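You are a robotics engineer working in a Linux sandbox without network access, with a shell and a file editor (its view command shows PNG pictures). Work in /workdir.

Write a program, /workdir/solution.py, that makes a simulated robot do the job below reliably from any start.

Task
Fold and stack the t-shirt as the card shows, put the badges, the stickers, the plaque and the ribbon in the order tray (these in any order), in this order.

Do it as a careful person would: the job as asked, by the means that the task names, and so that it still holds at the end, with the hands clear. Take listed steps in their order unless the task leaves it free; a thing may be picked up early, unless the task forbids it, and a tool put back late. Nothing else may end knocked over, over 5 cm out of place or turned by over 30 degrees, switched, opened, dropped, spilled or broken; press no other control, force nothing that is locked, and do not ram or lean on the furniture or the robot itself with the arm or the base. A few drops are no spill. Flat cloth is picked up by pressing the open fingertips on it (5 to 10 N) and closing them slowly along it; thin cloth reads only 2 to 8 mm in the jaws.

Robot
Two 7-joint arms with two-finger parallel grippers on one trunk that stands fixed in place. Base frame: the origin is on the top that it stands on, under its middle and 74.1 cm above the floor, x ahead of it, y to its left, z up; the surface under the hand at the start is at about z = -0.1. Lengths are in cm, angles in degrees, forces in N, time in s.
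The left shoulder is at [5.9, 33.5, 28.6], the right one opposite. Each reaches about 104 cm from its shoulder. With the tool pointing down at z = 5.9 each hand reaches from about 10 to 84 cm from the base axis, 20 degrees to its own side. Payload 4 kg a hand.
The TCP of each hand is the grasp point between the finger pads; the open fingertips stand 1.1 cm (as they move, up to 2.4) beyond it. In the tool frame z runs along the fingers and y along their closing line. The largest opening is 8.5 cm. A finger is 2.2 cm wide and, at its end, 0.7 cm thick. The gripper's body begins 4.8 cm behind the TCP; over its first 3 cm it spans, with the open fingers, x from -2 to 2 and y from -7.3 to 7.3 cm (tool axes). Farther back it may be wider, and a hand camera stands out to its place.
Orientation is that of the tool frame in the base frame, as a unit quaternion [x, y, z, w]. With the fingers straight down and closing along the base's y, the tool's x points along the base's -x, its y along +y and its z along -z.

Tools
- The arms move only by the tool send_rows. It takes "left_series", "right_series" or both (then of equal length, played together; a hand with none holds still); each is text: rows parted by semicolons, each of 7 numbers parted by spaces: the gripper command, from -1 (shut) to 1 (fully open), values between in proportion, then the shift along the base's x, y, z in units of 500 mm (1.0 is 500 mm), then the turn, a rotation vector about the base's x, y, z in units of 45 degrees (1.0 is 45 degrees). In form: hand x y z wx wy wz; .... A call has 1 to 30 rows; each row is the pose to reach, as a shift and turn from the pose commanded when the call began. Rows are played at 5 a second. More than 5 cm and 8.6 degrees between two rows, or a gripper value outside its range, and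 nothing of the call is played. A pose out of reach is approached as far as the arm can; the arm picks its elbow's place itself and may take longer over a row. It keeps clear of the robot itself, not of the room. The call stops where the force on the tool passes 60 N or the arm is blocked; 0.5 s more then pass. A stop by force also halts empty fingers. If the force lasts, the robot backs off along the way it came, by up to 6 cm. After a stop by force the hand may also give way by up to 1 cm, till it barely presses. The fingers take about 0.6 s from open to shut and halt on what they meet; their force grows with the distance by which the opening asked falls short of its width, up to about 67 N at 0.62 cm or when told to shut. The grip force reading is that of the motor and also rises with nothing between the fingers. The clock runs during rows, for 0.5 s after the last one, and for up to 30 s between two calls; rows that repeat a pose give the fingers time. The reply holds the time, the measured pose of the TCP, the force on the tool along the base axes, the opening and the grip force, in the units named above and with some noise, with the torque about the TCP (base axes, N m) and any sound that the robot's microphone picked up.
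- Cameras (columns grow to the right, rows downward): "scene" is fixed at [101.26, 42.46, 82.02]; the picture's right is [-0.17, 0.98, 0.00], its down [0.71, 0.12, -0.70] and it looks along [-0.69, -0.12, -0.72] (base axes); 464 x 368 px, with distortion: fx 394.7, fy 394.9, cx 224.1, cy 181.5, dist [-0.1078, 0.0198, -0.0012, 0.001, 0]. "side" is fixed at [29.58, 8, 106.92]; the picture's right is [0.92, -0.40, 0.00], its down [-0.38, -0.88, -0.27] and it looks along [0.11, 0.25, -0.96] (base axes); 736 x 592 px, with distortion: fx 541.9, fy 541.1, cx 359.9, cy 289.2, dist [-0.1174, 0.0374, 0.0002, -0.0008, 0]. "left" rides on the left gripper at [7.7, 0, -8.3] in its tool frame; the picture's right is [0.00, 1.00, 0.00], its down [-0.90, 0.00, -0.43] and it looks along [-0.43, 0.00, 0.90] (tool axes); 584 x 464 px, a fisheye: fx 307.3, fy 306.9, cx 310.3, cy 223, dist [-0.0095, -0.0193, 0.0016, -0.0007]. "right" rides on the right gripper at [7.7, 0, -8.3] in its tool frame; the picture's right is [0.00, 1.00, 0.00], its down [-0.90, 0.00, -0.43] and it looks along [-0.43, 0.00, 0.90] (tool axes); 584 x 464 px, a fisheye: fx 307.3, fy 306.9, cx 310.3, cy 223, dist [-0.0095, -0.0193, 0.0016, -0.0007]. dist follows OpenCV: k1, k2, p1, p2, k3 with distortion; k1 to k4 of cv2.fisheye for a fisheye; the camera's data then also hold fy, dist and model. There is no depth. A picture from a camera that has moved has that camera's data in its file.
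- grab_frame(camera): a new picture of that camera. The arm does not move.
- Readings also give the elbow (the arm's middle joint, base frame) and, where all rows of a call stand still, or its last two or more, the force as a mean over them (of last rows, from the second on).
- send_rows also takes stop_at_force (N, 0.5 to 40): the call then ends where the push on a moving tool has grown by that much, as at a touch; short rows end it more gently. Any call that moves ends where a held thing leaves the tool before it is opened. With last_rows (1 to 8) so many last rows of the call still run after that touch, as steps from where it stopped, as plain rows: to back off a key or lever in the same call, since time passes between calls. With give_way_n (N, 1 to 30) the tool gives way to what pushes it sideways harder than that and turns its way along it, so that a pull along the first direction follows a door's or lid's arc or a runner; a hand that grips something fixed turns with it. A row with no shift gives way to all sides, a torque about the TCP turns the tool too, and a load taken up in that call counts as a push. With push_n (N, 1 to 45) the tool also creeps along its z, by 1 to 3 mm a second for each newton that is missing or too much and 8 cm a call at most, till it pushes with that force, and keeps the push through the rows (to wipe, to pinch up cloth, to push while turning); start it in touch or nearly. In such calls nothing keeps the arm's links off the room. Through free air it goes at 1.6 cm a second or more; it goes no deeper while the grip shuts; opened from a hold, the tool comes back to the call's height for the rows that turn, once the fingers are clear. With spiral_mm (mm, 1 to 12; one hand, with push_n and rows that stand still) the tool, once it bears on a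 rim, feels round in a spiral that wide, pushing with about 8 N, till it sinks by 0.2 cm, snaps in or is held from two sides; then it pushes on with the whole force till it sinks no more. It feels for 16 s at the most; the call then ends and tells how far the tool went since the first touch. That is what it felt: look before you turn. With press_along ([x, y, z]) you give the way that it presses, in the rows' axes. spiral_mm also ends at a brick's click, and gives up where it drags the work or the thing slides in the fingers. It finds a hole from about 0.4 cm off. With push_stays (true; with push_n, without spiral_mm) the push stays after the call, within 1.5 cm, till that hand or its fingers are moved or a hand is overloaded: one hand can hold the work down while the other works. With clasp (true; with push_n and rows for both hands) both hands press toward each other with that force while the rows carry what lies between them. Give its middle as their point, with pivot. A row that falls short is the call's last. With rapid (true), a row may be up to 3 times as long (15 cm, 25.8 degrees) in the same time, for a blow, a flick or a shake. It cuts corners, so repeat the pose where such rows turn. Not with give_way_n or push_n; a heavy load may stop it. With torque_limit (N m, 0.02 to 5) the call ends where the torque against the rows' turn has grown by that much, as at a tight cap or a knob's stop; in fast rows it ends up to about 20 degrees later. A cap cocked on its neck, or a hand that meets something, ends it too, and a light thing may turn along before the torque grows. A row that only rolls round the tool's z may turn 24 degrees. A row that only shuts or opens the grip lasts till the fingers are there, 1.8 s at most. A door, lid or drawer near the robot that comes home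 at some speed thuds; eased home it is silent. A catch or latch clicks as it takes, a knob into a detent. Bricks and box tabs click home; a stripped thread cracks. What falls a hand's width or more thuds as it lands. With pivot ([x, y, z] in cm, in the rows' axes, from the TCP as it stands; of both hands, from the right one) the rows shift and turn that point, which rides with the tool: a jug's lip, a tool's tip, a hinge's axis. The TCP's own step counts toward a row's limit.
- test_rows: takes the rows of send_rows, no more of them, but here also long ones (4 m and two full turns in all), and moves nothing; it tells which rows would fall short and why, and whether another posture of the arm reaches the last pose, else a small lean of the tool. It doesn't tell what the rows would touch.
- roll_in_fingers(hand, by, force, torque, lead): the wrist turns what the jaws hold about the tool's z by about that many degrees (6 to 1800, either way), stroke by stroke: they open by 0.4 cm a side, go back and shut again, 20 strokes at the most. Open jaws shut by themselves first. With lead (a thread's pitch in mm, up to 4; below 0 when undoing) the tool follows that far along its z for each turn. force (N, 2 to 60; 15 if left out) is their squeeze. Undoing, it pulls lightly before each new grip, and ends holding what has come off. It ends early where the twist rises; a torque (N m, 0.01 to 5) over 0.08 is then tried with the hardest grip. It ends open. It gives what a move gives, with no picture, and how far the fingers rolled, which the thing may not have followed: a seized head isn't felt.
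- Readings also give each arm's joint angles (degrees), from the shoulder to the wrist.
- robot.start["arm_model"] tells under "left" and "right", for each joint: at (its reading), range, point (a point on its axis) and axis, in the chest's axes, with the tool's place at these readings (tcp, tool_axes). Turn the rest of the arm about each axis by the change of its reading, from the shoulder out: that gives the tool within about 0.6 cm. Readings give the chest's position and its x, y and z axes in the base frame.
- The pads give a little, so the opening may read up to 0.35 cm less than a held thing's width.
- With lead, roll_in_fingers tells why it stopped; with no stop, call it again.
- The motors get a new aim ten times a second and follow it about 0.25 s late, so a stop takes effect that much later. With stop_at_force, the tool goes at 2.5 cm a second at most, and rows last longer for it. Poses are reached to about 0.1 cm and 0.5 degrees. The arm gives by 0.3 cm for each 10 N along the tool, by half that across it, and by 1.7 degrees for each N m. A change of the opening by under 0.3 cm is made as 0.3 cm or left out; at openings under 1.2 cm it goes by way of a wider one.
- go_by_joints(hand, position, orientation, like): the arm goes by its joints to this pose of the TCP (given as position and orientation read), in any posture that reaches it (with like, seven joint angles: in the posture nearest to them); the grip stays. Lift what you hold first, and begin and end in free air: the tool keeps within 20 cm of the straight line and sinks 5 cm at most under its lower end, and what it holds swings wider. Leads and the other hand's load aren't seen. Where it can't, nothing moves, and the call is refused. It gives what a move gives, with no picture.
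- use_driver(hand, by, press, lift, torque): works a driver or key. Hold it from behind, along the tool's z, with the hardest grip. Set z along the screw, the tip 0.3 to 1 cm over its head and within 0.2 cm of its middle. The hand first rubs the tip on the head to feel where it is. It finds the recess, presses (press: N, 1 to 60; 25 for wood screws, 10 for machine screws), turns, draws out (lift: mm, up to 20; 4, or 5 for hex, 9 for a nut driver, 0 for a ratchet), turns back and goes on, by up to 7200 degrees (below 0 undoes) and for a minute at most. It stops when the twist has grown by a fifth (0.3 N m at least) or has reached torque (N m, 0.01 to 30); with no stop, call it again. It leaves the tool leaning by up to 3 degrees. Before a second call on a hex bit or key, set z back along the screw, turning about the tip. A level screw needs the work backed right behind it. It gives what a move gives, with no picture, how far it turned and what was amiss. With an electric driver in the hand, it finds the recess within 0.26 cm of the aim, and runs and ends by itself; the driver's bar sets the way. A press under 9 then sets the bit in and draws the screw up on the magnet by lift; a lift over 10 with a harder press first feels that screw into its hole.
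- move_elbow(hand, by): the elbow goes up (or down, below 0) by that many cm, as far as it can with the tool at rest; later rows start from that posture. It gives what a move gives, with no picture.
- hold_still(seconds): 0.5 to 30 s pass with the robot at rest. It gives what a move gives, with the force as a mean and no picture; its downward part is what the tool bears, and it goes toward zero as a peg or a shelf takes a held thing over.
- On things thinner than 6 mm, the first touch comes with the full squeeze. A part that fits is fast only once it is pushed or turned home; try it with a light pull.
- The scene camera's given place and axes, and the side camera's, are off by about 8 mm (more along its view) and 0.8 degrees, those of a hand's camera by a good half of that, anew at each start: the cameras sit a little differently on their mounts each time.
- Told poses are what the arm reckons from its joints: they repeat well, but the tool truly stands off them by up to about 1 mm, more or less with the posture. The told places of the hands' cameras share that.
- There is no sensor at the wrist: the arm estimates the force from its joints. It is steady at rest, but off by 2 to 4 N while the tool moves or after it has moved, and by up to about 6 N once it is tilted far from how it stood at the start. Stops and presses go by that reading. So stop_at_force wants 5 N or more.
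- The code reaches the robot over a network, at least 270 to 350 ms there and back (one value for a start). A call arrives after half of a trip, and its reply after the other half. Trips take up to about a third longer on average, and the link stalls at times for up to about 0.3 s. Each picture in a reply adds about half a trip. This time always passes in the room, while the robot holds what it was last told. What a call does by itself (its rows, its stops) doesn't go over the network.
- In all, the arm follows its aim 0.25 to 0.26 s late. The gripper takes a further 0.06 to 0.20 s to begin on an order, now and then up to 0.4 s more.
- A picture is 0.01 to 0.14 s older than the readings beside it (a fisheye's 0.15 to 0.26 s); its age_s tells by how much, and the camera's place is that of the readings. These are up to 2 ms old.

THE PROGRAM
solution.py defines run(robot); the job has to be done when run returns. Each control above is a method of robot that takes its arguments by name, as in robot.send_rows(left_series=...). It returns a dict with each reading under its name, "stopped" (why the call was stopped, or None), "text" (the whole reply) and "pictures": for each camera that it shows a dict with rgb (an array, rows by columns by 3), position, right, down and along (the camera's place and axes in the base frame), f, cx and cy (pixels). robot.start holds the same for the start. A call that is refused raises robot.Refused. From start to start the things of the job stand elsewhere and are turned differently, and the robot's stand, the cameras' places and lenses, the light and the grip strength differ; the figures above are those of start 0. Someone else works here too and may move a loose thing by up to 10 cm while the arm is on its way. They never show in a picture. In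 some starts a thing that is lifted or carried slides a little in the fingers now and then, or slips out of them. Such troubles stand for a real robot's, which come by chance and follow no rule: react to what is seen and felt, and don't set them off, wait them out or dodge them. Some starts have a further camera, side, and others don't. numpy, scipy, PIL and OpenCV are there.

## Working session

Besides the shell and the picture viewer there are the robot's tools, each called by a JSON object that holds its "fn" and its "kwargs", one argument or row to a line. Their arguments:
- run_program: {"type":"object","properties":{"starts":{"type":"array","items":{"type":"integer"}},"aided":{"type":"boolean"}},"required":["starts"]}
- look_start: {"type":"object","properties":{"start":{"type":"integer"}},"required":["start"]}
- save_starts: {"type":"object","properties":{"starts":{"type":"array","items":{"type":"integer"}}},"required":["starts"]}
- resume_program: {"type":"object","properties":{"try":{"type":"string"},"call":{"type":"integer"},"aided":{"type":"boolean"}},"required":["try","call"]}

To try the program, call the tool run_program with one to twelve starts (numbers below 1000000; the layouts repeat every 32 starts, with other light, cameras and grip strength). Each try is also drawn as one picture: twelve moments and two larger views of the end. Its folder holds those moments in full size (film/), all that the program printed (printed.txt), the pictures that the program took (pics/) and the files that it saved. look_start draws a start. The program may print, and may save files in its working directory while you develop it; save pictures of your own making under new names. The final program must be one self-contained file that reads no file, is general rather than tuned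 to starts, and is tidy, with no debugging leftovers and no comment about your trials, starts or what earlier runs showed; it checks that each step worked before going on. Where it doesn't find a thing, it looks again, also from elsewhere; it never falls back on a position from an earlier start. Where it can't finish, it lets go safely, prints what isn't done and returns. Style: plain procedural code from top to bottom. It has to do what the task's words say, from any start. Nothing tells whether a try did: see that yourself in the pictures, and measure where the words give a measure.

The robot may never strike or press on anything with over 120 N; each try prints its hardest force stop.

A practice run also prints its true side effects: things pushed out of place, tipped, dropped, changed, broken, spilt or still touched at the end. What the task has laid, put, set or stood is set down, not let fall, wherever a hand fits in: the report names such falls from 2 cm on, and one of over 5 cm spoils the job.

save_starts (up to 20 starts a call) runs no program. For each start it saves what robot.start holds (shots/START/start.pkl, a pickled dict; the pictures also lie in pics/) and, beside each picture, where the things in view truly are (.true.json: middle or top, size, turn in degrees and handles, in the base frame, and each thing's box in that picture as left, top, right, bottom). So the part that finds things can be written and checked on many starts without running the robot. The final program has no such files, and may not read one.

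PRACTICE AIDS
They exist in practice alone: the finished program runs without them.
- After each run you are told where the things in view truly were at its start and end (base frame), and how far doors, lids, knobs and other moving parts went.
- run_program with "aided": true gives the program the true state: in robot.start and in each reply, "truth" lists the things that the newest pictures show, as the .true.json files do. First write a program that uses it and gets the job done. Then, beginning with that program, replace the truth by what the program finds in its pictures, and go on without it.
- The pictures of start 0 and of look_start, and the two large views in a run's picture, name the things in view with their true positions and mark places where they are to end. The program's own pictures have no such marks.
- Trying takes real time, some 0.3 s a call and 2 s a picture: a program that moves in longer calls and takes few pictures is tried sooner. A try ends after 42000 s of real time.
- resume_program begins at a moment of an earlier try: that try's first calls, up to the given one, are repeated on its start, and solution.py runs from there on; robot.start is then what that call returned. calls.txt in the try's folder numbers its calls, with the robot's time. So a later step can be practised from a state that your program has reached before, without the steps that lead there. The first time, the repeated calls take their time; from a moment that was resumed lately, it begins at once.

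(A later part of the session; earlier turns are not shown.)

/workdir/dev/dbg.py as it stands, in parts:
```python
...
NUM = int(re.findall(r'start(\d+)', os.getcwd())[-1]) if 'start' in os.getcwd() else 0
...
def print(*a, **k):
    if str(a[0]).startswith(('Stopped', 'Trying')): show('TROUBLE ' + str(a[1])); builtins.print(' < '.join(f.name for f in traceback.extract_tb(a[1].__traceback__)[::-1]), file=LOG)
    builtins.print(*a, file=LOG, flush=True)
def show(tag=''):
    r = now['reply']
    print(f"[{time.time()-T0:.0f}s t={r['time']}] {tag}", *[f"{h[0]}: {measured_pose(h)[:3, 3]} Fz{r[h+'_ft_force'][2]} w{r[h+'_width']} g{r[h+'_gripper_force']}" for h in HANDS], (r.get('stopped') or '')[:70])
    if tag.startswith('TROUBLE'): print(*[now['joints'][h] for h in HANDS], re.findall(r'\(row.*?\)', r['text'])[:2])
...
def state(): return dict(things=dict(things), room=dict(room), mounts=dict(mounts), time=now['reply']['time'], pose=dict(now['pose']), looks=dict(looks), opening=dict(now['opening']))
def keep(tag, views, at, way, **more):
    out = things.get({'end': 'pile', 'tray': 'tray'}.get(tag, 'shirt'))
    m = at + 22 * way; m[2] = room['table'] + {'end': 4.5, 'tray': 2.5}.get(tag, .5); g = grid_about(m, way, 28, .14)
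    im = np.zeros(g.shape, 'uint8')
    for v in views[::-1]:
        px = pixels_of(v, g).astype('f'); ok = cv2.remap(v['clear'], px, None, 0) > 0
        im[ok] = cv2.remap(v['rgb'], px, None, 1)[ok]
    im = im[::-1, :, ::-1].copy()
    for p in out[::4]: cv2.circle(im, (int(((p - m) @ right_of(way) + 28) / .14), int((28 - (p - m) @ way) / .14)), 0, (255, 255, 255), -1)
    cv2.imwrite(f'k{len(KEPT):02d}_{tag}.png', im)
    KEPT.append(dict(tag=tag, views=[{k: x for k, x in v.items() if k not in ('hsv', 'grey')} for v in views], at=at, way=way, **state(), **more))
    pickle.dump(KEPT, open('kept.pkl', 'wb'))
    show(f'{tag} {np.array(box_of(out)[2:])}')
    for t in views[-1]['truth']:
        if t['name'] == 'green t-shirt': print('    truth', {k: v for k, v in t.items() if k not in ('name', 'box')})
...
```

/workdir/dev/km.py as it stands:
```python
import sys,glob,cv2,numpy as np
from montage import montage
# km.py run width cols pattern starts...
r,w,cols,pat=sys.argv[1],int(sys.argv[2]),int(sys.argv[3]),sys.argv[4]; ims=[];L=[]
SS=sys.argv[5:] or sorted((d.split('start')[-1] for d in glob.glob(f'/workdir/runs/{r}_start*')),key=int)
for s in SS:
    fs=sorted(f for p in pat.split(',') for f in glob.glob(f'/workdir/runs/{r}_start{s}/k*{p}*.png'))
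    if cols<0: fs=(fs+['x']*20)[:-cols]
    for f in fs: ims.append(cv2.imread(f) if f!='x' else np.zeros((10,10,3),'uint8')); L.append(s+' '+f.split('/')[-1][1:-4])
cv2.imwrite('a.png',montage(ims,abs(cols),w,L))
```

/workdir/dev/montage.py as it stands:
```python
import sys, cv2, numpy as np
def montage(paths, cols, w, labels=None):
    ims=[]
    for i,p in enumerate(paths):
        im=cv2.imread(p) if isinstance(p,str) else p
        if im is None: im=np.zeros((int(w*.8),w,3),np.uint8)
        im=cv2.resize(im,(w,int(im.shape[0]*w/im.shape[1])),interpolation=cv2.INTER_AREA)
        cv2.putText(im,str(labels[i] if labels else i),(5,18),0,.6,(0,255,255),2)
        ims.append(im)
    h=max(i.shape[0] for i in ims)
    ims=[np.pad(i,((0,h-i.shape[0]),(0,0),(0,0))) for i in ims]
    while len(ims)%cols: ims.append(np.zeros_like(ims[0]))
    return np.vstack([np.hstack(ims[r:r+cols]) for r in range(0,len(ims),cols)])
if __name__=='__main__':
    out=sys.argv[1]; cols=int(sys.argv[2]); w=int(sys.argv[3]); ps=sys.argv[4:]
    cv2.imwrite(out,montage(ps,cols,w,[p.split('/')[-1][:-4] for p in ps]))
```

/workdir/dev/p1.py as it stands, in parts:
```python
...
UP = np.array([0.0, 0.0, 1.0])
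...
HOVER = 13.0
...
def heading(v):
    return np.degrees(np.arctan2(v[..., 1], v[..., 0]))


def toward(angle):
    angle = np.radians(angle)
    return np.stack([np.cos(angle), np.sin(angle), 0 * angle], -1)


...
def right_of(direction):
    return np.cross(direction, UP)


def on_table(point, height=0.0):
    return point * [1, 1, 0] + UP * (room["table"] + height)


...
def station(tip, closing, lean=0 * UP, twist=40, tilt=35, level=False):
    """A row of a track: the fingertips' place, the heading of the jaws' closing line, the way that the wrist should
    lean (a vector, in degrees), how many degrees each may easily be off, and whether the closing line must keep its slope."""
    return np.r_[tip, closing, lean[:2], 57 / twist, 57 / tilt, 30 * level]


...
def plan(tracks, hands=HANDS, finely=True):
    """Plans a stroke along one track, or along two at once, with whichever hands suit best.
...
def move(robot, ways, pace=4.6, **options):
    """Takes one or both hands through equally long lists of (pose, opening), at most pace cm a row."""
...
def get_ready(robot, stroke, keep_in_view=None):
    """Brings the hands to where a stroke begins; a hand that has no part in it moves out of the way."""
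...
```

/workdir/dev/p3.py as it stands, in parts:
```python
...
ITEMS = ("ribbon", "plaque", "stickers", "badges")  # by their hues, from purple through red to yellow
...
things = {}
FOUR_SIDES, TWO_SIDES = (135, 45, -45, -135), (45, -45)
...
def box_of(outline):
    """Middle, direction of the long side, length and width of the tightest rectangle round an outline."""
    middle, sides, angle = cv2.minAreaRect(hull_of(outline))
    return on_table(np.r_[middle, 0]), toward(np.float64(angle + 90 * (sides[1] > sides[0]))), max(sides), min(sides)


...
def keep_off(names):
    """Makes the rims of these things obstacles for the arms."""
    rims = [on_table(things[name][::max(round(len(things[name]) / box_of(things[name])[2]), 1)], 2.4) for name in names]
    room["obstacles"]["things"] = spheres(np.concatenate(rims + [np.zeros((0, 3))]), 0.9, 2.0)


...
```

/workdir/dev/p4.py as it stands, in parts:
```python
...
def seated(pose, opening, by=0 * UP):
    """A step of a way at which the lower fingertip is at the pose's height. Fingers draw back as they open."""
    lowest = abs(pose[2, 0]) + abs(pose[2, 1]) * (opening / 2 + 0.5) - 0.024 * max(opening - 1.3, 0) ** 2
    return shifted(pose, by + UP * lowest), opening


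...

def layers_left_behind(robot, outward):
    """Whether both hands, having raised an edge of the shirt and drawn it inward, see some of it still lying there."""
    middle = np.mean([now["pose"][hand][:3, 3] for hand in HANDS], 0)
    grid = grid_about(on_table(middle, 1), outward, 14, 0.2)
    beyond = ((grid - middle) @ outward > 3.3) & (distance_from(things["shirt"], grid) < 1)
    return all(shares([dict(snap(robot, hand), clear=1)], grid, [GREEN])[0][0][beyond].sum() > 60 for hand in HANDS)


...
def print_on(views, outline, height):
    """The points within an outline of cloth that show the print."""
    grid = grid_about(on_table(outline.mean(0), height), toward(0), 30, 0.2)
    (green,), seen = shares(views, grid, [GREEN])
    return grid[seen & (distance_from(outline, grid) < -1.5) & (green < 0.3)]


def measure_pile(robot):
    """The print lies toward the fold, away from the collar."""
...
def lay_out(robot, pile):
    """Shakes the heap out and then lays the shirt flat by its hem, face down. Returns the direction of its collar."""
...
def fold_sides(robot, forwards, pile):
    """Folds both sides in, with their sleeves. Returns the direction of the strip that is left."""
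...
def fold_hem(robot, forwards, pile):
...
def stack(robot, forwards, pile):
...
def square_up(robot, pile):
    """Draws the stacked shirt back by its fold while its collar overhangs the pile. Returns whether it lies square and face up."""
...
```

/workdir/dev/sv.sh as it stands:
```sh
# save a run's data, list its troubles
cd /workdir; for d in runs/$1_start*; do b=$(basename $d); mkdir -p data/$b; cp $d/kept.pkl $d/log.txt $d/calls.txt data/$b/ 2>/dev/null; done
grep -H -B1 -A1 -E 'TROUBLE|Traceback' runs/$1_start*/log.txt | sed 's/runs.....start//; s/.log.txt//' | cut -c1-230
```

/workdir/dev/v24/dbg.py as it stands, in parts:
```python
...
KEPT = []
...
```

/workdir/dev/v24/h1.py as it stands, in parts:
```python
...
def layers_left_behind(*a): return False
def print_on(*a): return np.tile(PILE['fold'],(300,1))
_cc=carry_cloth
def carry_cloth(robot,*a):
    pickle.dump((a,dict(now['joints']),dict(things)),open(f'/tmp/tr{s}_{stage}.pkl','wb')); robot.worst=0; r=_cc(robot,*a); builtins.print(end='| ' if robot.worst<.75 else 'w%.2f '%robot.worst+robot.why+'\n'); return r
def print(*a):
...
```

```bash
cd /workdir/dev && export OMP_NUM_THREADS=1 OPENBLAS_NUM_THREADS=1; cat > x.py <<'E'
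from ed import *
s=open('h1.py').read()
a=s.index('def keep('); b=s.index('def layers_left')
s=s[:a]+'''_la=look_at
def look_at(robot,name,*a):
    global stage
    _la(robot,name,*a); F=sys._getframe(1); L=F.f_locals; c=F.f_code.co_name
    if name!='shirt': return
    if c=='stack' or c=='fold_hem' and len(a)==1: builtins.print('PULL',end=' '); return
    way=L['forwards']; at=L['hem'] if 'hem' in L else box_of(things['shirt'])[0]-(11+L['pile']['length']/2)*way
    if stage<2: at=at+rng.normal(size=3)*[.9,.9,0]; way=toward(heading(way)+rng.normal()*1.5)
    things['shirt']=at+SH[stage]@[way,right_of(way)]
    stage+=1
def fold_shirt(robot,v):
    keep_off(ITEMS + ("tray", "pile")); pile = measure_pile(robot); forwards = fold_sides(robot, lay_out(robot, pile), pile); fold_hem(robot, forwards, pile); stack(robot, forwards, pile)
    if pile['short']: things['pile']=np.r_[things['pile'],things['pile']+(pile['short']+1)*pile['forwards']]
    square_up(robot,pile)
'''+s[b:]
s=s.replace("def print_on(*a): return np.tile(PILE['fold'],(300,1))","def print_on(*a): return np.tile(PILE['fold'],(300*(a[2]>1),1))")
s=s.replace("robot.worst=0; r=","builtins.print('%.1f'%a[0]['cost'],end=' '); robot.worst=0; r=")
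open('h1.py','w').write(s)
E
python3 x.py; time bash h1.sh 2>&1 | cut -c1-170
cat > e19.py <<'E'
def pat(robot, pile):
    f = pile['forwards']
    spots = [pile['fold'] + a * f + b * right_of(f) + UP * 10.5 for a, b in ((4, -2.2), (4, 2.2), (9, 2.2), (9, -2.2), (14, -2.2), (14, 2.2))]
    stroke = plan([[station(on_table(spots[0], HOVER + 1), heading(f) + 90, twist=8, tilt=8)] + [station(s, heading(f) + 90, twist=8, tilt=8, level=True) for s in spots]])
    get_ready(robot, stroke); (hand, poses), = stroke['poses'].items()
    for p in poses[stroke['marks'][1:]]:
        move(robot, {hand: [seated(p, 8.5), seated(p, 8.5, -6.3 * UP)]}, pace=3); show('pat')
        move(robot, {hand: [seated(p, 8.5)]})
    move(robot, {hand: [seated(p, 8.5, 5 * UP)]})
    keep('end', look_at(robot, 'pile', 27, FOUR_SIDES, 4.8), pile['fold'] - 11 * f, f, pile=pile)
run3 = run2
def run2(robot):
    run3(robot)
    if KEPT[-1]['tag'] == 'tray' and NUM % 32 in (5, 15, 27, 0, 26): pat(robot, KEPT[0]['pile'])
E
bash mk.sh p1.py p2.py p3.py p4.py p5.py p6.py dbg.py e19.py
```

```text
== 0 4.1 | 0.9 | 1.1 | 1.8 | 6.8 | 1.0 | 287.4
== 1 0.1 | 1.1 | 6.7 | 4.9 | 4.2 | 0.0 | PULL 1.4 | 270.9
== 2 3.5 | 1.0 | 1.4 | 6.1 | 1.2 | 1.4 | 258.3
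== 3 0.7 | 4.3 | 5.8 | 1.7 | 11.5 | 0.0 | PULL 2.0 | 332.4
== 4 0.3 | 5.4 | 4.0 | 1.5 | 14.4 | 0.0 | PULL 2.2 | 325.4
== 5 0.7 | 1.0 | 1.7 | 9.9 | 3.0 | 1.0 | 285.6
== 6 0.1 | 1.1 | 3.2 | 5.3 | 0.9 | 6.3 | 276.8
== 7 1.3 | 1.4 | 6.2 | 2.1 | 11.8 | 0.0 | PULL 2.0 | 324.4
== 8 3.9 w0.81 l row 5/12 ball 14 tip [ 27.1 -27.1   9.7] obs [ 35.7 -29.5  17.2   2.7] q[71. 49. -0. 67.  2. 58. 42.]
0.9 | 0.0 | 2.7 | 0.0 | PULL 3.1 | 0.0 | PULL 6.3 | 320.7
== 9 7.7 | 3.7 | 1.7 | 1.7 | 16.8 | 0.0 | PULL 2.4 | 296.0
== 10 0.1 | 0.3 | 0.0 | 1.3 | 1.5 | 0.0 | PULL 3.1 | 289.8
== 11 0.2 | 1.0 | 1.8 | 0.2 | 1.0 | 6.0 | 4.6 | 4.6 | 310.3
== 12 0.7 | 0.8 | 2.7 | 6.8 | 37.7 | 0.0 | PULL 2.1 | 301.5
== 13 4.5 | 8.0 w0.80 r row 5/12 ball 12 tip [ 32.1 -28.6  -0.5] obs [ 35.  -29.6   2.1   0.9] q[  8.  33.  -1. 138.  -1.  11. 146.]
1.8 | 1.5 | 8.8 | 0.0 | PULL 2.0 | 311.8
== 14 3.5 | 1.1 | 7.4 | 1.5 | 4.2 | 0.0 | PULL 1.3 | 270.8
== 15 0.1 | 1.1 | 2.8 | 0.0 | 1.4 | 0.0 | PULL 1.6 | 298.7
== 16 3.6 | 1.2 | 5.8 | 0.2 | 0.9 | 2.0 | 243.3
== 18 1.0 | 0.4 | 0.1 | 3.5 | 0.2 | 0.0 | PULL 13.8 | 0.1 | 0.1 | 363.0
== 19 0.6 | 0.4 | 6.6 | 0.1 | 0.9 | 3.8 | 248.6
== 20 3.4 | 0.4 | 2.2 | 0.6 | 2.9 | 2.0 | 279.9
== 21 0.6 | 0.8 | 4.6 | 0.1 | 0.8 | 0.0 | PULL 3.5 | 285.5
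== 23 1.6 | 1.1 | 4.7 | 0.1 | 1.7 | 0.0 | PULL 7.8 | 287.7
== 24 0.2 | 0.3 | 8.2 | 0.4 | 1.3 | 2.3 | 247.5
== 25 0.4 | 1.3 | 0.1 | 0.0 | 2.8 | 0.0 | PULL 6.4 | 3.0 | 3.0 | 368.4
== 26 1.5 | 0.4 | 1.2 | 0.0 | 0.0 | PULL 2.6 | 0.0 | PULL 1.9 | 318.9
== 27 0.3 | 1.1 | 4.6 | 12.4 | 2.5 | 0.0 | PULL 1.4 | 289.7
== 28 2.1 | 4.5 | 7.3 | 2.1 | 12.1 | 0.0 | PULL 2.5 | 325.6
== 29 0.1 | 0.4 | 1.8 | 0.3 | 1.9 | 1.5 | 261.6
== 31 0.1 | 1.1 | 4.2 | 2.0 | 1.5 | 0.0 | PULL 2.1 | 299.6
real	1m48.510s
user	3m16.027s
sys	0m5.250s
```

{"fn": "run_program", "kwargs": {
  "starts": [44,58,50,57,427,35,36,39,37,47,59,62],
  "aided": true
}}

```text
start 44: the program ran to its end; ended at 817 s after 322 calls; force stops 0; side effects: none; picture: runs/025_start44/film.png
truly, at the start (base frame, cm): green t-shirt middle [22.8, -1.8, 3.1], its own corners (two of the hem, then the upper outer ends) [[19.9, -9.1, 0.0], [22.2, -2.2, 0.0], [33.8, -1.5, 0.0], [13.5, -3.5, 0.0]], the middle of its top edge [28.4, 4.9, 0.4], 21% lying open; badges middle [38.5, -28.8, 1.3], turned 27.0 degrees; order tray top [62.2, -22.7, 0.3], turned -27.0 degrees; stickers middle [45.2, -32.1, 1.4], turned -40.0 degrees; plaque middle [49.6, -40.9, 0.8], turned 48.0 degrees; ribbon middle [54.4, -46.5, 1.2], turned -69.0 degrees; folded green t-shirt middle [34.2, -50.9, 2.9]; folded green t-shirt middle [34.1, -50.1, 0.9]; order tray middle [62.2, -22.7, 1.3], turned -27.0 degrees
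truly, at the end (base frame, cm): green t-shirt middle [32.5, -51.7, 5.2], its own corners (two of the hem, then the upper outer ends) [[36.9, -41.4, 5.4], [41.6, -47.4, 6.1], [35.0, -54.7, 4.6], [31.1, -51.7, 6.2]], the middle of its top edge [37.5, -47.0, 7.1], 25% lying open; badges middle [65.8, -27.9, 1.7], turned -28.0 degrees; order tray top [62.3, -22.7, 0.3], turned -27.0 degrees; stickers middle [67.7, -22.1, 1.8], turned -8.0 degrees; plaque middle [58.4, -24.6, 1.2], turned 62.0 degrees; ribbon middle [61.0, -18.5, 1.6], turned -67.0 degrees; order tray middle [62.3, -22.7, 1.3], turned -27.0 degrees

start 58: the program ran to its end; ended at 785 s after 338 calls; force stops 0; side effects: none; picture: runs/025_start58/film.png
truly, at the start (base frame, cm): green t-shirt middle [24.1, 11.9, 2.5], its own corners (two of the hem, then the upper outer ends) [[28.8, 5.5, -0.6], [24.2, 11.1, -0.6], [29.7, 21.4, -0.6], [20.6, 3.1, -0.6]], the middle of its top edge [21.4, 20.2, -0.2], 20% lying open; badges middle [39.6, 33.4, 0.8], turned 136.0 degrees; order tray top [33.4, 53.3, -0.3], turned 25.0 degrees; stickers middle [42.5, 39.6, 0.9], turned 59.0 degrees; plaque middle [50.0, 45.6, 0.3], turned 140.0 degrees; ribbon middle [54.2, 52.7, 0.6], turned 60.0 degrees; order tray middle [33.4, 53.3, 0.7], turned 25.0 degrees; folded green t-shirt middle [59.1, 30.0, 2.3]; folded green t-shirt middle [58.3, 29.8, 0.3]
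truly, at the end (base frame, cm): green t-shirt middle [59.8, 28.7, 3.8], its own corners (two of the hem, then the upper outer ends) [[49.2, 33.2, 4.9], [54.5, 38.2, 5.0], [62.0, 31.1, 4.1], [52.4, 27.2, 3.5]], the middle of its top edge [52.4, 35.2, 3.9], 26% lying open; badges middle [33.1, 55.6, 1.2], turned 115.0 degrees; order tray top [33.4, 53.3, -0.3], turned 25.0 degrees; stickers middle [40.3, 54.6, 1.3], turned 54.0 degrees; plaque middle [29.3, 48.3, 0.7], turned 114.0 degrees; ribbon middle [35.4, 49.6, 1.0], turned 85.0 degrees; folded green t-shirt middle [59.0, 30.1, 1.9]; folded green t-shirt middle [58.3, 29.9, 0.2]

start 50: the program ran to its end; ended at 473 s after 159 calls; force stops 0; side effects: tee is still touched; picture: runs/025_start50/film.png
truly, at the start (base frame, cm): green t-shirt middle [26.5, -27.5, 2.8], its own corners (two of the hem, then the upper outer ends) [[18.6, -28.1, -0.2], [25.8, -27.2, -0.2], [31.6, -37.3, -0.3], [20.9, -19.9, -0.3]], the middle of its top edge [34.9, -29.6, 0.2], 20% lying open; badges middle [28.6, -56.7, 1.0], turned -3.0 degrees; order tray top [43.7, -60.9, 0.0], turned -86.0 degrees; stickers middle [20.1, -53.4, 1.2], turned -105.0 degrees; plaque middle [27.0, -70.4, 0.7], turned -1.0 degrees; ribbon middle [28.1, -64.5, 0.9], turned -100.0 degrees; order tray middle [43.7, -60.9, 1.1], turned -86.0 degrees
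truly, at the end (base frame, cm): green t-shirt middle [1.0, -56.4, 19.9], its own corners (two of the hem, then the upper outer ends) [[4.1, -52.6, 30.0], [1.5, -59.0, 27.2], [1.6, -58.3, 18.1], [1.7, -54.7, 22.2]], the middle of its top edge [0.8, -55.7, 27.9], 8% lying open; badges middle [28.6, -56.7, 1.0], turned -3.0 degrees; order tray top [43.7, -60.9, 0.0], turned -86.0 degrees; stickers middle [20.1, -53.4, 1.2], turned -105.0 degrees; plaque middle [27.0, -70.4, 0.7], turned -1.0 degrees; ribbon middle [28.1, -64.5, 0.9], turned -100.0 degrees; folded green t-shirt middle [2.7, -61.3, 2.6]; folded green t-shirt middle [3.3, -60.7, 0.6]

start 57: the program ran to its end; ended at 808 s after 308 calls; force stops 0; side effects: none; picture: runs/025_start57/film.png
truly, at the start (base frame, cm): green t-shirt middle [30.9, -13.2, 2.7], its own corners (two of the hem, then the upper outer ends) [[23.2, -15.0, -0.4], [30.2, -13.0, -0.4], [37.4, -22.2, -0.4], [24.3, -6.6, -0.4]], the middle of its top edge [39.6, -14.1, 0.0], 21% lying open; badges middle [25.4, -42.5, 0.9], turned -7.0 degrees; order tray top [44.2, -52.2, -0.1], turned -115.0 degrees; stickers middle [25.1, -51.6, 1.2], turned -90.0 degrees; plaque middle [24.6, -58.0, 0.5], turned -2.0 degrees; ribbon middle [22.5, -67.1, 0.8], turned -120.0 degrees; order tray middle [44.2, -52.2, 1.1], turned -115.0 degrees
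truly, at the end (base frame, cm): green t-shirt middle [6.2, -52.5, 4.9], its own corners (two of the hem, then the upper outer ends) [[18.4, -50.3, 4.2], [14.2, -56.4, 4.4], [4.4, -53.3, 5.1], [5.3, -54.1, 6.2]], the middle of its top edge [15.4, -53.2, 5.0], 27% lying open; badges middle [40.0, -56.7, 1.3], turned -114.0 degrees; order tray top [44.2, -52.2, -0.1], turned -115.0 degrees; stickers middle [43.2, -49.9, 1.6], turned -96.0 degrees; plaque middle [46.1, -57.9, 0.9], turned 65.0 degrees; ribbon middle [49.2, -49.9, 1.2], turned -67.0 degrees; order tray middle [44.2, -52.2, 1.1], turned -115.0 degrees; folded green t-shirt middle [6.4, -52.8, 2.3]; folded green t-shirt middle [7.1, -52.1, 0.4]

start 427: the program ran to its end; ended at 835 s after 322 calls; force stops 0; side effects: none; picture: runs/025_start427/film.png
truly, at the start (base frame, cm): green t-shirt middle [29.7, -10.0, 3.2], its own corners (two of the hem, then the upper outer ends) [[22.7, -13.8, 0.1], [28.9, -10.0, 0.1], [38.3, -16.9, 0.1], [21.5, -5.4, 0.1]], the middle of its top edge [38.2, -8.6, 0.5], 20% lying open; badges middle [31.3, -39.1, 1.4], turned 3.0 degrees; order tray top [49.4, -43.9, 0.4], turned -87.0 degrees; stickers middle [35.2, -47.8, 1.5], turned -79.0 degrees; plaque middle [33.4, -57.0, 1.0], turned -25.0 degrees; ribbon middle [23.9, -64.1, 1.3], turned -82.0 degrees; order tray middle [49.4, -43.9, 1.4], turned -87.0 degrees; folded green t-shirt middle [13.1, -50.7, 3.0]; folded green t-shirt middle [13.6, -50.1, 1.0]
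truly, at the end (base frame, cm): green t-shirt middle [13.5, -50.8, 5.1], its own corners (two of the hem, then the upper outer ends) [[23.8, -46.1, 4.6], [24.5, -52.8, 5.2], [13.6, -51.1, 5.0], [12.5, -50.5, 6.0]], the middle of its top edge [23.4, -50.3, 4.5], 27% lying open; badges middle [46.2, -50.1, 1.8], turned 3.0 degrees; order tray top [49.4, -43.9, 0.4], turned -87.0 degrees; stickers middle [53.7, -49.7, 1.9], turned -61.0 degrees; plaque middle [45.9, -42.6, 1.3], turned 3.0 degrees; ribbon middle [53.4, -42.3, 1.7], turned -37.0 degrees; order tray middle [49.4, -43.9, 1.4], turned -87.0 degrees; folded green t-shirt middle [13.0, -50.8, 2.9]; folded green t-shirt middle [13.6, -50.1, 0.9]

start 35: the program ran to its end; ended at 873 s after 349 calls; force stops 0; side effects: none; picture: runs/025_start35/film.png
truly, at the start (base frame, cm): green t-shirt middle [30.7, -11.9, 2.2], its own corners (two of the hem, then the upper outer ends) [[24.0, -16.1, -0.8], [29.9, -11.9, -0.8], [39.8, -18.1, -0.8], [22.1, -7.8, -0.8]], the middle of its top edge [39.1, -9.8, -0.4], 21% lying open; badges middle [41.3, -27.1, 0.5], turned 34.0 degrees; order tray top [63.5, -24.3, -0.5], turned -81.0 degrees; stickers middle [49.1, -33.9, 0.6], turned -31.0 degrees; plaque middle [49.4, -43.1, 0.0], turned 49.0 degrees; ribbon middle [46.5, -56.6, 0.4], turned -19.0 degrees; folded green t-shirt middle [31.0, -50.5, 2.1]; folded green t-shirt middle [30.9, -49.6, 0.1]
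truly, at the end (base frame, cm): green t-shirt middle [30.1, -51.3, 4.3], its own corners (two of the hem, then the upper outer ends) [[34.3, -41.9, 4.1], [38.5, -45.7, 4.0], [28.8, -51.1, 4.7], [28.3, -49.7, 4.8]], the middle of its top edge [37.3, -43.1, 4.0], 26% lying open; badges middle [62.1, -30.3, 0.8], turned 99.0 degrees; order tray top [63.6, -24.3, -0.5], turned -81.0 degrees; stickers middle [67.9, -28.5, 1.0], turned -52.0 degrees; plaque middle [60.4, -22.6, 0.4], turned 99.0 degrees; ribbon middle [65.8, -21.3, 0.8], turned -85.0 degrees; order tray middle [63.6, -24.3, 0.5], turned -81.0 degrees

start 36: the program ran to its end; ended at 852 s after 344 calls; force stops 0; side effects: none; picture: runs/025_start36/film.png
truly, at the start (base frame, cm): green t-shirt middle [25.9, -9.2, 3.0], its own corners (two of the hem, then the upper outer ends) [[19.2, -13.4, 0.0], [25.2, -9.2, 0.0], [35.0, -15.5, -0.1], [17.4, -5.1, -0.1]], the middle of its top edge [34.4, -7.2, 0.3], 20% lying open; badges middle [39.7, -28.0, 1.2], turned 68.0 degrees; order tray top [55.4, -17.9, 0.2], turned -34.0 degrees; stickers middle [47.0, -34.1, 1.5], turned -37.0 degrees; plaque middle [56.1, -37.3, 0.8], turned -30.0 degrees; ribbon middle [53.3, -51.1, 1.1], turned 151.0 degrees; folded green t-shirt middle [36.1, -48.9, 2.8]; folded green t-shirt middle [35.9, -48.0, 0.8]; order tray middle [55.4, -17.9, 1.3], turned -34.0 degrees
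truly, at the end (base frame, cm): green t-shirt middle [35.3, -49.8, 5.0], its own corners (two of the hem, then the upper outer ends) [[38.1, -39.8, 5.3], [44.3, -44.0, 5.0], [34.6, -49.6, 5.5], [32.7, -45.9, 4.7]], the middle of its top edge [40.0, -44.2, 6.5], 25% lying open; badges middle [58.9, -24.2, 1.6], turned 146.0 degrees; order tray top [55.5, -17.9, 0.2], turned -34.0 degrees; stickers middle [62.0, -18.9, 1.9], turned -16.0 degrees; plaque middle [52.3, -19.8, 1.2], turned -33.0 degrees; ribbon middle [55.9, -15.3, 1.5], turned 85.0 degrees; order tray middle [55.5, -17.9, 1.3], turned -34.0 degrees; folded green t-shirt middle [36.1, -48.8, 2.7]; folded green t-shirt middle [35.9, -48.0, 0.8]

start 39: the program ran to its end; ended at 884 s after 354 calls; force stops 0; side effects: none; picture: runs/025_start39/film.png
truly, at the start (base frame, cm): green t-shirt middle [25.5, -11.7, 2.9], its own corners (two of the hem, then the upper outer ends) [[20.2, -17.5, -0.1], [24.8, -11.9, -0.1], [35.9, -15.2, -0.2], [16.2, -10.0, -0.2]], the middle of its top edge [33.1, -7.4, 0.2], 21% lying open; badges middle [35.8, -33.5, 1.1], turned 44.0 degrees; order tray top [52.6, -26.4, 0.1], turned -24.0 degrees; stickers middle [42.6, -39.3, 1.2], turned -34.0 degrees; plaque middle [46.1, -45.0, 0.8], turned 40.0 degrees; ribbon middle [44.5, -58.1, 1.0], turned 173.0 degrees; folded green t-shirt middle [29.3, -52.4, 2.7]; folded green t-shirt middle [29.3, -51.5, 0.7]; order tray middle [52.6, -26.4, 1.1], turned -24.0 degrees
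truly, at the end (base frame, cm): green t-shirt middle [28.7, -53.8, 5.2], its own corners (two of the hem, then the upper outer ends) [[32.6, -44.0, 4.7], [37.7, -49.1, 4.7], [31.6, -54.6, 4.5], [29.9, -54.9, 6.0]], the middle of its top edge [35.8, -46.3, 4.6], 25% lying open; badges middle [56.4, -31.3, 1.5], turned 66.0 degrees; order tray top [52.6, -26.4, 0.1], turned -24.0 degrees; stickers middle [59.2, -24.7, 1.6], turned -73.0 degrees; plaque middle [50.4, -28.6, 1.1], turned -24.0 degrees; ribbon middle [51.8, -23.2, 1.4], turned -120.0 degrees; order tray middle [52.6, -26.4, 1.1], turned -24.0 degrees; folded green t-shirt middle [29.4, -52.4, 2.6]; folded green t-shirt middle [29.4, -51.5, 0.7]

start 37: the program ran to its end; ended at 915 s after 369 calls; force stops 0; side effects: none; picture: runs/025_start37/film.png
truly, at the start (base frame, cm): green t-shirt middle [29.4, -12.2, 2.9], its own corners (two of the hem, then the upper outer ends) [[23.9, -18.0, -0.1], [28.6, -12.4, -0.1], [39.7, -16.0, -0.1], [20.1, -10.4, -0.1]], the middle of its top edge [37.0, -8.1, 0.3], 20% lying open; badges middle [41.5, -31.3, 1.2], turned 153.0 degrees; order tray top [64.1, -31.4, 0.1], turned -44.0 degrees; stickers middle [45.6, -38.9, 1.4], turned -37.0 degrees; plaque middle [51.0, -44.6, 0.7], turned 4.0 degrees; ribbon middle [48.8, -56.8, 1.0], turned -144.0 degrees; folded green t-shirt middle [31.0, -50.8, 2.7]; folded green t-shirt middle [31.0, -49.9, 0.7]
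truly, at the end (base frame, cm): green t-shirt middle [31.0, -50.9, 4.3], its own corners (two of the hem, then the upper outer ends) [[37.2, -40.8, 4.6], [40.3, -45.5, 5.7], [31.8, -50.4, 3.6], [32.2, -52.2, 4.7]], the middle of its top edge [38.1, -46.0, 4.3], 29% lying open; badges middle [66.4, -36.8, 1.6], turned 136.0 degrees; order tray top [64.1, -31.4, 0.1], turned -44.0 degrees; stickers middle [70.1, -32.3, 1.8], turned 38.0 degrees; plaque middle [60.3, -31.7, 1.1], turned 45.0 degrees; ribbon middle [64.8, -27.1, 1.4], turned -84.0 degrees; folded green t-shirt middle [30.7, -51.1, 2.3]; folded green t-shirt middle [30.9, -49.9, 0.6]

start 47: the program ran to its end; ended at 981 s after 403 calls; force stops 0; side effects: none; picture: runs/025_start47/film.png
truly, at the start (base frame, cm): green t-shirt middle [22.8, -12.8, 3.0], its own corners (two of the hem, then the upper outer ends) [[16.4, -17.4, -0.1], [22.1, -12.8, -0.1], [32.3, -18.5, -0.1], [14.1, -9.2, -0.1]], the middle of its top edge [31.1, -10.2, 0.3], 21% lying open; badges middle [46.9, -30.6, 1.2], turned -122.0 degrees; order tray top [63.1, -22.7, 0.2], turned -37.0 degrees; stickers middle [53.6, -35.5, 1.5], turned -55.0 degrees; plaque middle [60.0, -40.5, 0.8], turned 75.0 degrees; ribbon middle [62.9, -50.2, 1.1], turned 75.0 degrees; folded green t-shirt middle [43.0, -52.7, 2.8]; folded green t-shirt middle [42.9, -51.9, 0.8]; order tray middle [63.1, -22.7, 1.3], turned -37.0 degrees
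truly, at the end (base frame, cm): green t-shirt middle [42.5, -52.9, 4.3], its own corners (two of the hem, then the upper outer ends) [[47.0, -42.6, 4.8], [51.3, -47.9, 5.0], [45.8, -53.4, 3.8], [41.7, -52.8, 4.9]], the middle of its top edge [50.3, -46.0, 4.5], 27% lying open; badges middle [65.4, -28.2, 1.6], turned -127.0 degrees; order tray top [63.1, -22.7, 0.2], turned -37.0 degrees; stickers middle [69.5, -22.8, 1.9], turned 13.0 degrees; plaque middle [59.8, -24.0, 1.2], turned 53.0 degrees; ribbon middle [63.6, -18.0, 1.5], turned 98.0 degrees; folded green t-shirt middle [43.0, -52.8, 2.4]; folded green t-shirt middle [42.9, -51.8, 0.7]

start 59: the program ran to its end; ended at 127 s after 37 calls; force stops 0; side effects: none; picture: runs/025_start59/film.png
truly, at the start (base frame, cm): green t-shirt middle [24.2, -7.6, 2.5], its own corners (two of the hem, then the upper outer ends) [[21.9, -15.2, -0.5], [23.6, -8.2, -0.5], [35.2, -6.4, -0.6], [15.1, -10.2, -0.6]], the middle of its top edge [29.2, -0.5, -0.2], 20% lying open; badges middle [37.6, -33.1, 0.6], turned 47.0 degrees; order tray top [56.3, -29.2, -0.3], turned -46.0 degrees; stickers middle [44.7, -37.9, 1.0], turned -27.0 degrees; plaque middle [50.4, -44.1, 0.4], turned 44.0 degrees; ribbon middle [57.4, -49.4, 0.6], turned 28.0 degrees; folded green t-shirt middle [34.5, -53.5, 2.3]; folded green t-shirt middle [34.3, -52.7, 0.3]; order tray middle [56.3, -29.2, 0.9], turned -46.0 degrees
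truly, at the end (base frame, cm): green t-shirt middle [24.2, -7.6, 2.5], its own corners (two of the hem, then the upper outer ends) [[21.9, -15.2, -0.5], [23.6, -8.2, -0.5], [35.2, -6.4, -0.6], [15.1, -10.2, -0.6]], the middle of its top edge [29.2, -0.5, -0.2], 20% lying open; badges middle [37.6, -33.1, 0.6], turned 47.0 degrees; order tray top [56.3, -29.2, -0.3], turned -46.0 degrees; stickers middle [44.7, -37.9, 1.0], turned -27.0 degrees; plaque middle [50.4, -44.1, 0.4], turned 44.0 degrees; ribbon middle [57.4, -49.4, 0.6], turned 28.0 degrees; folded green t-shirt middle [34.5, -53.5, 2.3]; folded green t-shirt middle [34.3, -52.7, 0.3]; order tray middle [56.3, -29.2, 0.9], turned -46.0 degrees

start 62: the program ran to its end; ended at 808 s after 333 calls; force stops 0; side effects: none; picture: runs/025_start62/film.png
truly, at the start (base frame, cm): green t-shirt middle [33.3, -19.9, 2.5], its own corners (two of the hem, then the upper outer ends) [[28.2, -26.0, -0.6], [32.6, -20.1, -0.6], [43.9, -23.0, -0.6], [23.9, -18.6, -0.6]], the middle of its top edge [40.7, -15.3, -0.2], 20% lying open; badges middle [42.7, -37.6, 0.7], turned -172.0 degrees; order tray top [65.0, -34.2, -0.3], turned -71.0 degrees; stickers middle [48.2, -46.4, 0.9], turned 53.0 degrees; plaque middle [54.1, -50.7, 0.3], turned 50.0 degrees; ribbon middle [60.1, -54.6, 0.6], turned 92.0 degrees; folded green t-shirt middle [33.3, -56.6, 2.3]; folded green t-shirt middle [33.1, -55.7, 0.3]; order tray middle [65.0, -34.2, 0.7], turned -71.0 degrees
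truly, at the end (base frame, cm): green t-shirt middle [32.6, -57.1, 4.4], its own corners (two of the hem, then the upper outer ends) [[35.5, -45.8, 4.3], [40.9, -51.5, 4.7], [30.8, -54.2, 4.6], [37.6, -58.5, 4.9]], the middle of its top edge [39.1, -49.3, 4.1], 27% lying open; badges middle [65.0, -40.1, 1.1], turned -161.0 degrees; order tray top [65.1, -34.2, -0.3], turned -71.0 degrees; stickers middle [63.0, -34.2, 1.3], turned 27.0 degrees; plaque middle [65.6, -27.7, 0.6], turned 19.0 degrees; ribbon middle [69.2, -34.3, 0.9], turned 80.0 degrees; order tray middle [65.1, -34.2, 0.7], turned -71.0 degrees
```

```bash
cd /workdir/dev && export OMP_NUM_THREADS=1 OPENBLAS_NUM_THREADS=1; bash sv.sh 025; grep -H -E 'Not done|HOOK|Stopped|Trying' ../runs/025*/log.txt | cut -c9-200; python3 km.py 025 200 -9 lay2,side,hem,pull,again,end 44 58 50 57 427 35 36 39 37 47 62
```

```text
47-plaque right cost 0.0 [ 60.  -40.6  -0.3] [7.  4.3 4.3 6.5]
47:[2879s t=794.4] TROUBLE the plaque has been moved l: [40.5  4.9 21.4] Fz0.1 w8.52 g0.0 r: [ 59.9 -40.6   7.9] Fz0.5 w8.52 g0.1 
47-[ 37.6  22.   -2.1  92.    1.   66.  119.1] [ -9.6  43.2  -2.6  82.    2.2  54.8 -98.4] []
--
50-[2229s t=459.4] lifted, left behind: False l: [34.8 -9.9 11.8] Fz-0.6 w0.68 g38.1 r: [23.3 -3.7 11.4] Fz-0.4 w0.65 g26.3 
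50:[2447s t=471.2] TROUBLE an arm fell short of its aim l: [  2.2 -50.7  27.1] Fz-1.3 w0.68 g37.3 r: [  0.1 -63.1  26.5] Fz0.1 w0.61 g24.3 
50-[  62.5   83.1  -41.2   25.4  -50.8   71.  -106.2] [ -4.7 -18.1  61.1 120.   36.7  71.4 124.6] ['(row 11: the arm would meet the other arm; short by 0.4 cm and 2.0 degrees)']
--
59-
59:[457s t=111.6] TROUBLE there is no free way for the arms l: [-10.3  52.7  35.8] Fz1.1 w3.36 g0.1 r: [ 34.1 -53.3  24.3] Fz0.3 w3.36 g0.1 
59-[-126.    -8.1    3.5  100.1    0.3   87.9 -120.5] [-45.2   8.9 -12.6 105.    4.1  66.9 161.7] []
--
59-Not done: folding the t-shirt, stacking it neatly, filling the order tray
59:Traceback (most recent call last):
59-  File "solution.py", line 1417, in run
--
62-badges right cost 0.1 [ 42.8 -37.6  -0.7] [7.2 4.7 4.7 6.9]
62:[2625s t=532.7] TROUBLE the fingers missed the badges l: [40.5  5.  21.5] Fz-0.4 w8.53 g0.1 r: [ 42.8 -37.6   1.3] Fz2.3 w6.96 g0.2 stopped in row 1 (right hand): the force on the tool changed by as muc
62-[ 37.   22.1  -2.8  91.9   1.2  66.1 118.9] [ -7.1  34.7   0.4 120.5  -0.9  24.9  15.8] []
025_start35/log.txt:HOOK ._getframe(1).f_code.co_name, sys._getframe(1).f_locals, *a, **k)
025_start35/log.txt:HOOK ._getframe(1).f_code.co_name, sys._getframe(1).f_locals, *a, **k)
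025_start35/log.txt:HOOK ._getframe(1).f_code.co_name, sys._getframe(1).f_locals, *a, **k)
025_start35/log.txt:HOOK ._getframe(1).f_code.co_name, sys._getframe(1).f_locals, *a, **k)
025_start35/log.txt:HOOK ._getframe(1).f_code.co_name, sys._getframe(1).f_locals, *a, **k)
025_start35/log.txt:HOOK ._getframe(1).f_code.co_name, sys._getframe(1).f_locals, *a, **k)
025_start35/log.txt:HOOK ._getframe(1).f_code.co_name, sys._getframe(1).f_locals, *a, **k)
025_start36/log.txt:HOOK ._getframe(1).f_code.co_name, sys._getframe(1).f_locals, *a, **k)
025_start36/log.txt:HOOK ._getframe(1).f_code.co_name, sys._getframe(1).f_locals, *a, **k)
025_start36/log.txt:HOOK ._getframe(1).f_code.co_name, sys._getframe(1).f_locals, *a, **k)
025_start36/log.txt:HOOK ._getframe(1).f_code.co_name, sys._getframe(1).f_locals, *a, **k)
025_start36/log.txt:HOOK ._getframe(1).f_code.co_name, sys._getframe(1).f_locals, *a, **k)
025_start36/log.txt:HOOK ._getframe(1).f_code.co_name, sys._getframe(1).f_locals, *a, **k)
025_start36/log.txt:HOOK ._getframe(1).f_code.co_name, sys._getframe(1).f_locals, *a, **k)
025_start37/log.txt:HOOK ._getframe(1).f_code.co_name, sys._getframe(1).f_locals, *a, **k)
025_start37/log.txt:HOOK ._getframe(1).f_code.co_name, sys._getframe(1).f_locals, *a, **k)
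025_start37/log.txt:HOOK ._getframe(1).f_code.co_name, sys._getframe(1).f_locals, *a, **k)
025_start37/log.txt:HOOK ._getframe(1).f_code.co_name, sys._getframe(1).f_locals, *a, **k)
025_start37/log.txt:HOOK ._getframe(1).f_code.co_name, sys._getframe(1).f_locals, *a, **k)
025_start37/log.txt:HOOK ._getframe(1).f_code.co_name, sys._getframe(1).f_locals, *a, **k)
025_start37/log.txt:HOOK ._getframe(1).f_code.co_name, sys._getframe(1).f_locals, *a, **k)
025_start37/log.txt:HOOK ._getframe(1).f_code.co_name, sys._getframe(1).f_locals, *a, **k)
025_start39/log.txt:HOOK ._getframe(1).f_code.co_name, sys._getframe(1).f_locals, *a, **k)
025_start39/log.txt:HOOK ._getframe(1).f_code.co_name, sys._getframe(1).f_locals, *a, **k)
025_start39/log.txt:HOOK ._getframe(1).f_code.co_name, sys._getframe(1).f_locals, *a, **k)
025_start39/log.txt:HOOK ._getframe(1).f_code.co_name, sys._getframe(1).f_locals, *a, **k)
025_start39/log.txt:HOOK ._getframe(1).f_code.co_name, sys._getframe(1).f_locals, *a, **k)
025_start39/log.txt:HOOK ._getframe(1).f_code.co_name, sys._getframe(1).f_locals, *a, **k)
025_start39/log.txt:HOOK ._getframe(1).f_code.co_name, sys._getframe(1).f_locals, *a, **k)
025_start427/log.txt:HOOK ._getframe(1).f_code.co_name, sys._getframe(1).f_locals, *a, **k)
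025_start427/log.txt:HOOK ._getframe(1).f_code.co_name, sys._getframe(1).f_locals, *a, **k)
025_start427/log.txt:HOOK ._getframe(1).f_code.co_name, sys._getframe(1).f_locals, *a, **k)
025_start427/log.txt:HOOK ._getframe(1).f_code.co_name, sys._getframe(1).f_locals, *a, **k)
025_start427/log.txt:HOOK ._getframe(1).f_code.co_name, sys._getframe(1).f_locals, *a, **k)
025_start427/log.txt:HOOK ._getframe(1).f_code.co_name, sys._getframe(1).f_locals, *a, **k)
025_start427/log.txt:HOOK ._getframe(1).f_code.co_name, sys._getframe(1).f_locals, *a, **k)
025_start427/log.txt:HOOK ._getframe(1).f_code.co_name, sys._getframe(1).f_locals, *a, **k)
025_start44/log.txt:HOOK ._getframe(1).f_code.co_name, sys._getframe(1).f_locals, *a, **k)
025_start44/log.txt:HOOK ._getframe(1).f_code.co_name, sys._getframe(1).f_locals, *a, **k)
025_start44/log.txt:HOOK ._getframe(1).f_code.co_name, sys._getframe(1).f_locals, *a, **k)
025_start44/log.txt:HOOK ._getframe(1).f_code.co_name, sys._getframe(1).f_locals, *a, **k)
025_start44/log.txt:HOOK ._getframe(1).f_code.co_name, sys._getframe(1).f_locals, *a, **k)
025_start44/log.txt:HOOK ._getframe(1).f_code.co_name, sys._getframe(1).f_locals, *a, **k)
025_start44/log.txt:HOOK ._getframe(1).f_code.co_name, sys._getframe(1).f_locals, *a, **k)
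025_start47/log.txt:HOOK ._getframe(1).f_code.co_name, sys._getframe(1).f_locals, *a, **k)
025_start47/log.txt:HOOK ._getframe(1).f_code.co_name, sys._getframe(1).f_locals, *a, **k)
025_start47/log.txt:HOOK ._getframe(1).f_code.co_name, sys._getframe(1).f_locals, *a, **k)
025_start47/log.txt:HOOK ._getframe(1).f_code.co_name, sys._getframe(1).f_locals, *a, **k)
025_start47/log.txt:HOOK ._getframe(1).f_code.co_name, sys._getframe(1).f_locals, *a, **k)
025_start47/log.txt:HOOK ._getframe(1).f_code.co_name, sys._getframe(1).f_locals, *a, **k)
025_start47/log.txt:HOOK ._getframe(1).f_code.co_name, sys._getframe(1).f_locals, *a, **k)
025_start47/log.txt:HOOK ._getframe(1).f_code.co_name, sys._getframe(1).f_locals, *a, **k)
025_start47/log.txt:Trying again: the plaque has been moved
025_start50/log.txt:HOOK ._getframe(1).f_code.co_name, sys._getframe(1).f_locals, *a, **k)
025_start50/log.txt:HOOK ._getframe(1).f_code.co_name, sys._getframe(1).f_locals, *a, **k)
025_start50/log.txt:HOOK ._getframe(1).f_code.co_name, sys._getframe(1).f_locals, *a, **k)
025_start50/log.txt:HOOK ._getframe(1).f_code.co_name, sys._getframe(1).f_locals, *a, **k)
025_start50/log.txt:HOOK ._getframe(1).f_code.co_name, sys._getframe(1).f_locals, *a, **k)
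025_start50/log.txt:HOOK ._getframe(1).f_code.co_name, sys._getframe(1).f_locals, *a, **k)
025_start50/log.txt:HOOK ._getframe(1).f_code.co_name, sys._getframe(1).f_locals, *a, **k)
025_start50/log.txt:Stopped: an arm fell short of its aim
025_start50/log.txt:Not done: stacking it neatly, filling the order tray
025_start57/log.txt:HOOK ._getframe(1).f_code.co_name, sys._getframe(1).f_locals, *a, **k)
025_start57/log.txt:HOOK ._getframe(1).f_code.co_name, sys._getframe(1).f_locals, *a, **k)
025_start57/log.txt:HOOK ._getframe(1).f_code.co_name, sys._getframe(1).f_locals, *a, **k)
025_start57/log.txt:HOOK ._getframe(1).f_code.co_name, sys._getframe(1).f_locals, *a, **k)
025_start57/log.txt:HOOK ._getframe(1).f_code.co_name, sys._getframe(1).f_locals, *a, **k)
025_start57/log.txt:HOOK ._getframe(1).f_code.co_name, sys._getframe(1).f_locals, *a, **k)
025_start57/log.txt:HOOK ._getframe(1).f_code.co_name, sys._getframe(1).f_locals, *a, **k)
025_start58/log.txt:HOOK ._getframe(1).f_code.co_name, sys._getframe(1).f_locals, *a, **k)
025_start58/log.txt:HOOK ._getframe(1).f_code.co_name, sys._getframe(1).f_locals, *a, **k)
025_start58/log.txt:HOOK ._getframe(1).f_code.co_name, sys._getframe(1).f_locals, *a, **k)
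025_start58/log.txt:HOOK ._getframe(1).f_code.co_name, sys._getframe(1).f_locals, *a, **k)
025_start58/log.txt:HOOK ._getframe(1).f_code.co_name, sys._getframe(1).f_locals, *a, **k)
025_start58/log.txt:HOOK ._getframe(1).f_code.co_name, sys._getframe(1).f_locals, *a, **k)
025_start59/log.txt:HOOK ._getframe(1).f_code.co_name, sys._getframe(1).f_locals, *a, **k)
025_start59/log.txt:Stopped: there is no free way for the arms
025_start59/log.txt:Not done: folding the t-shirt, stacking it neatly, filling the order tray
025_start62/log.txt:HOOK ._getframe(1).f_code.co_name, sys._getframe(1).f_locals, *a, **k)
025_start62/log.txt:HOOK ._getframe(1).f_code.co_name, sys._getframe(1).f_locals, *a, **k)
025_start62/log.txt:HOOK ._getframe(1).f_code.co_name, sys._getframe(1).f_locals, *a, **k)
025_start62/log.txt:HOOK ._getframe(1).f_code.co_name, sys._getframe(1).f_locals, *a, **k)
025_start62/log.txt:HOOK ._getframe(1).f_code.co_name, sys._getframe(1).f_locals, *a, **k)
025_start62/log.txt:HOOK ._getframe(1).f_code.co_name, sys._getframe(1).f_locals, *a, **k)
025_start62/log.txt:HOOK ._getframe(1).f_code.co_name, sys._getframe(1).f_locals, *a, **k)
025_start62/log.txt:Trying again: the fingers missed the badges
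```

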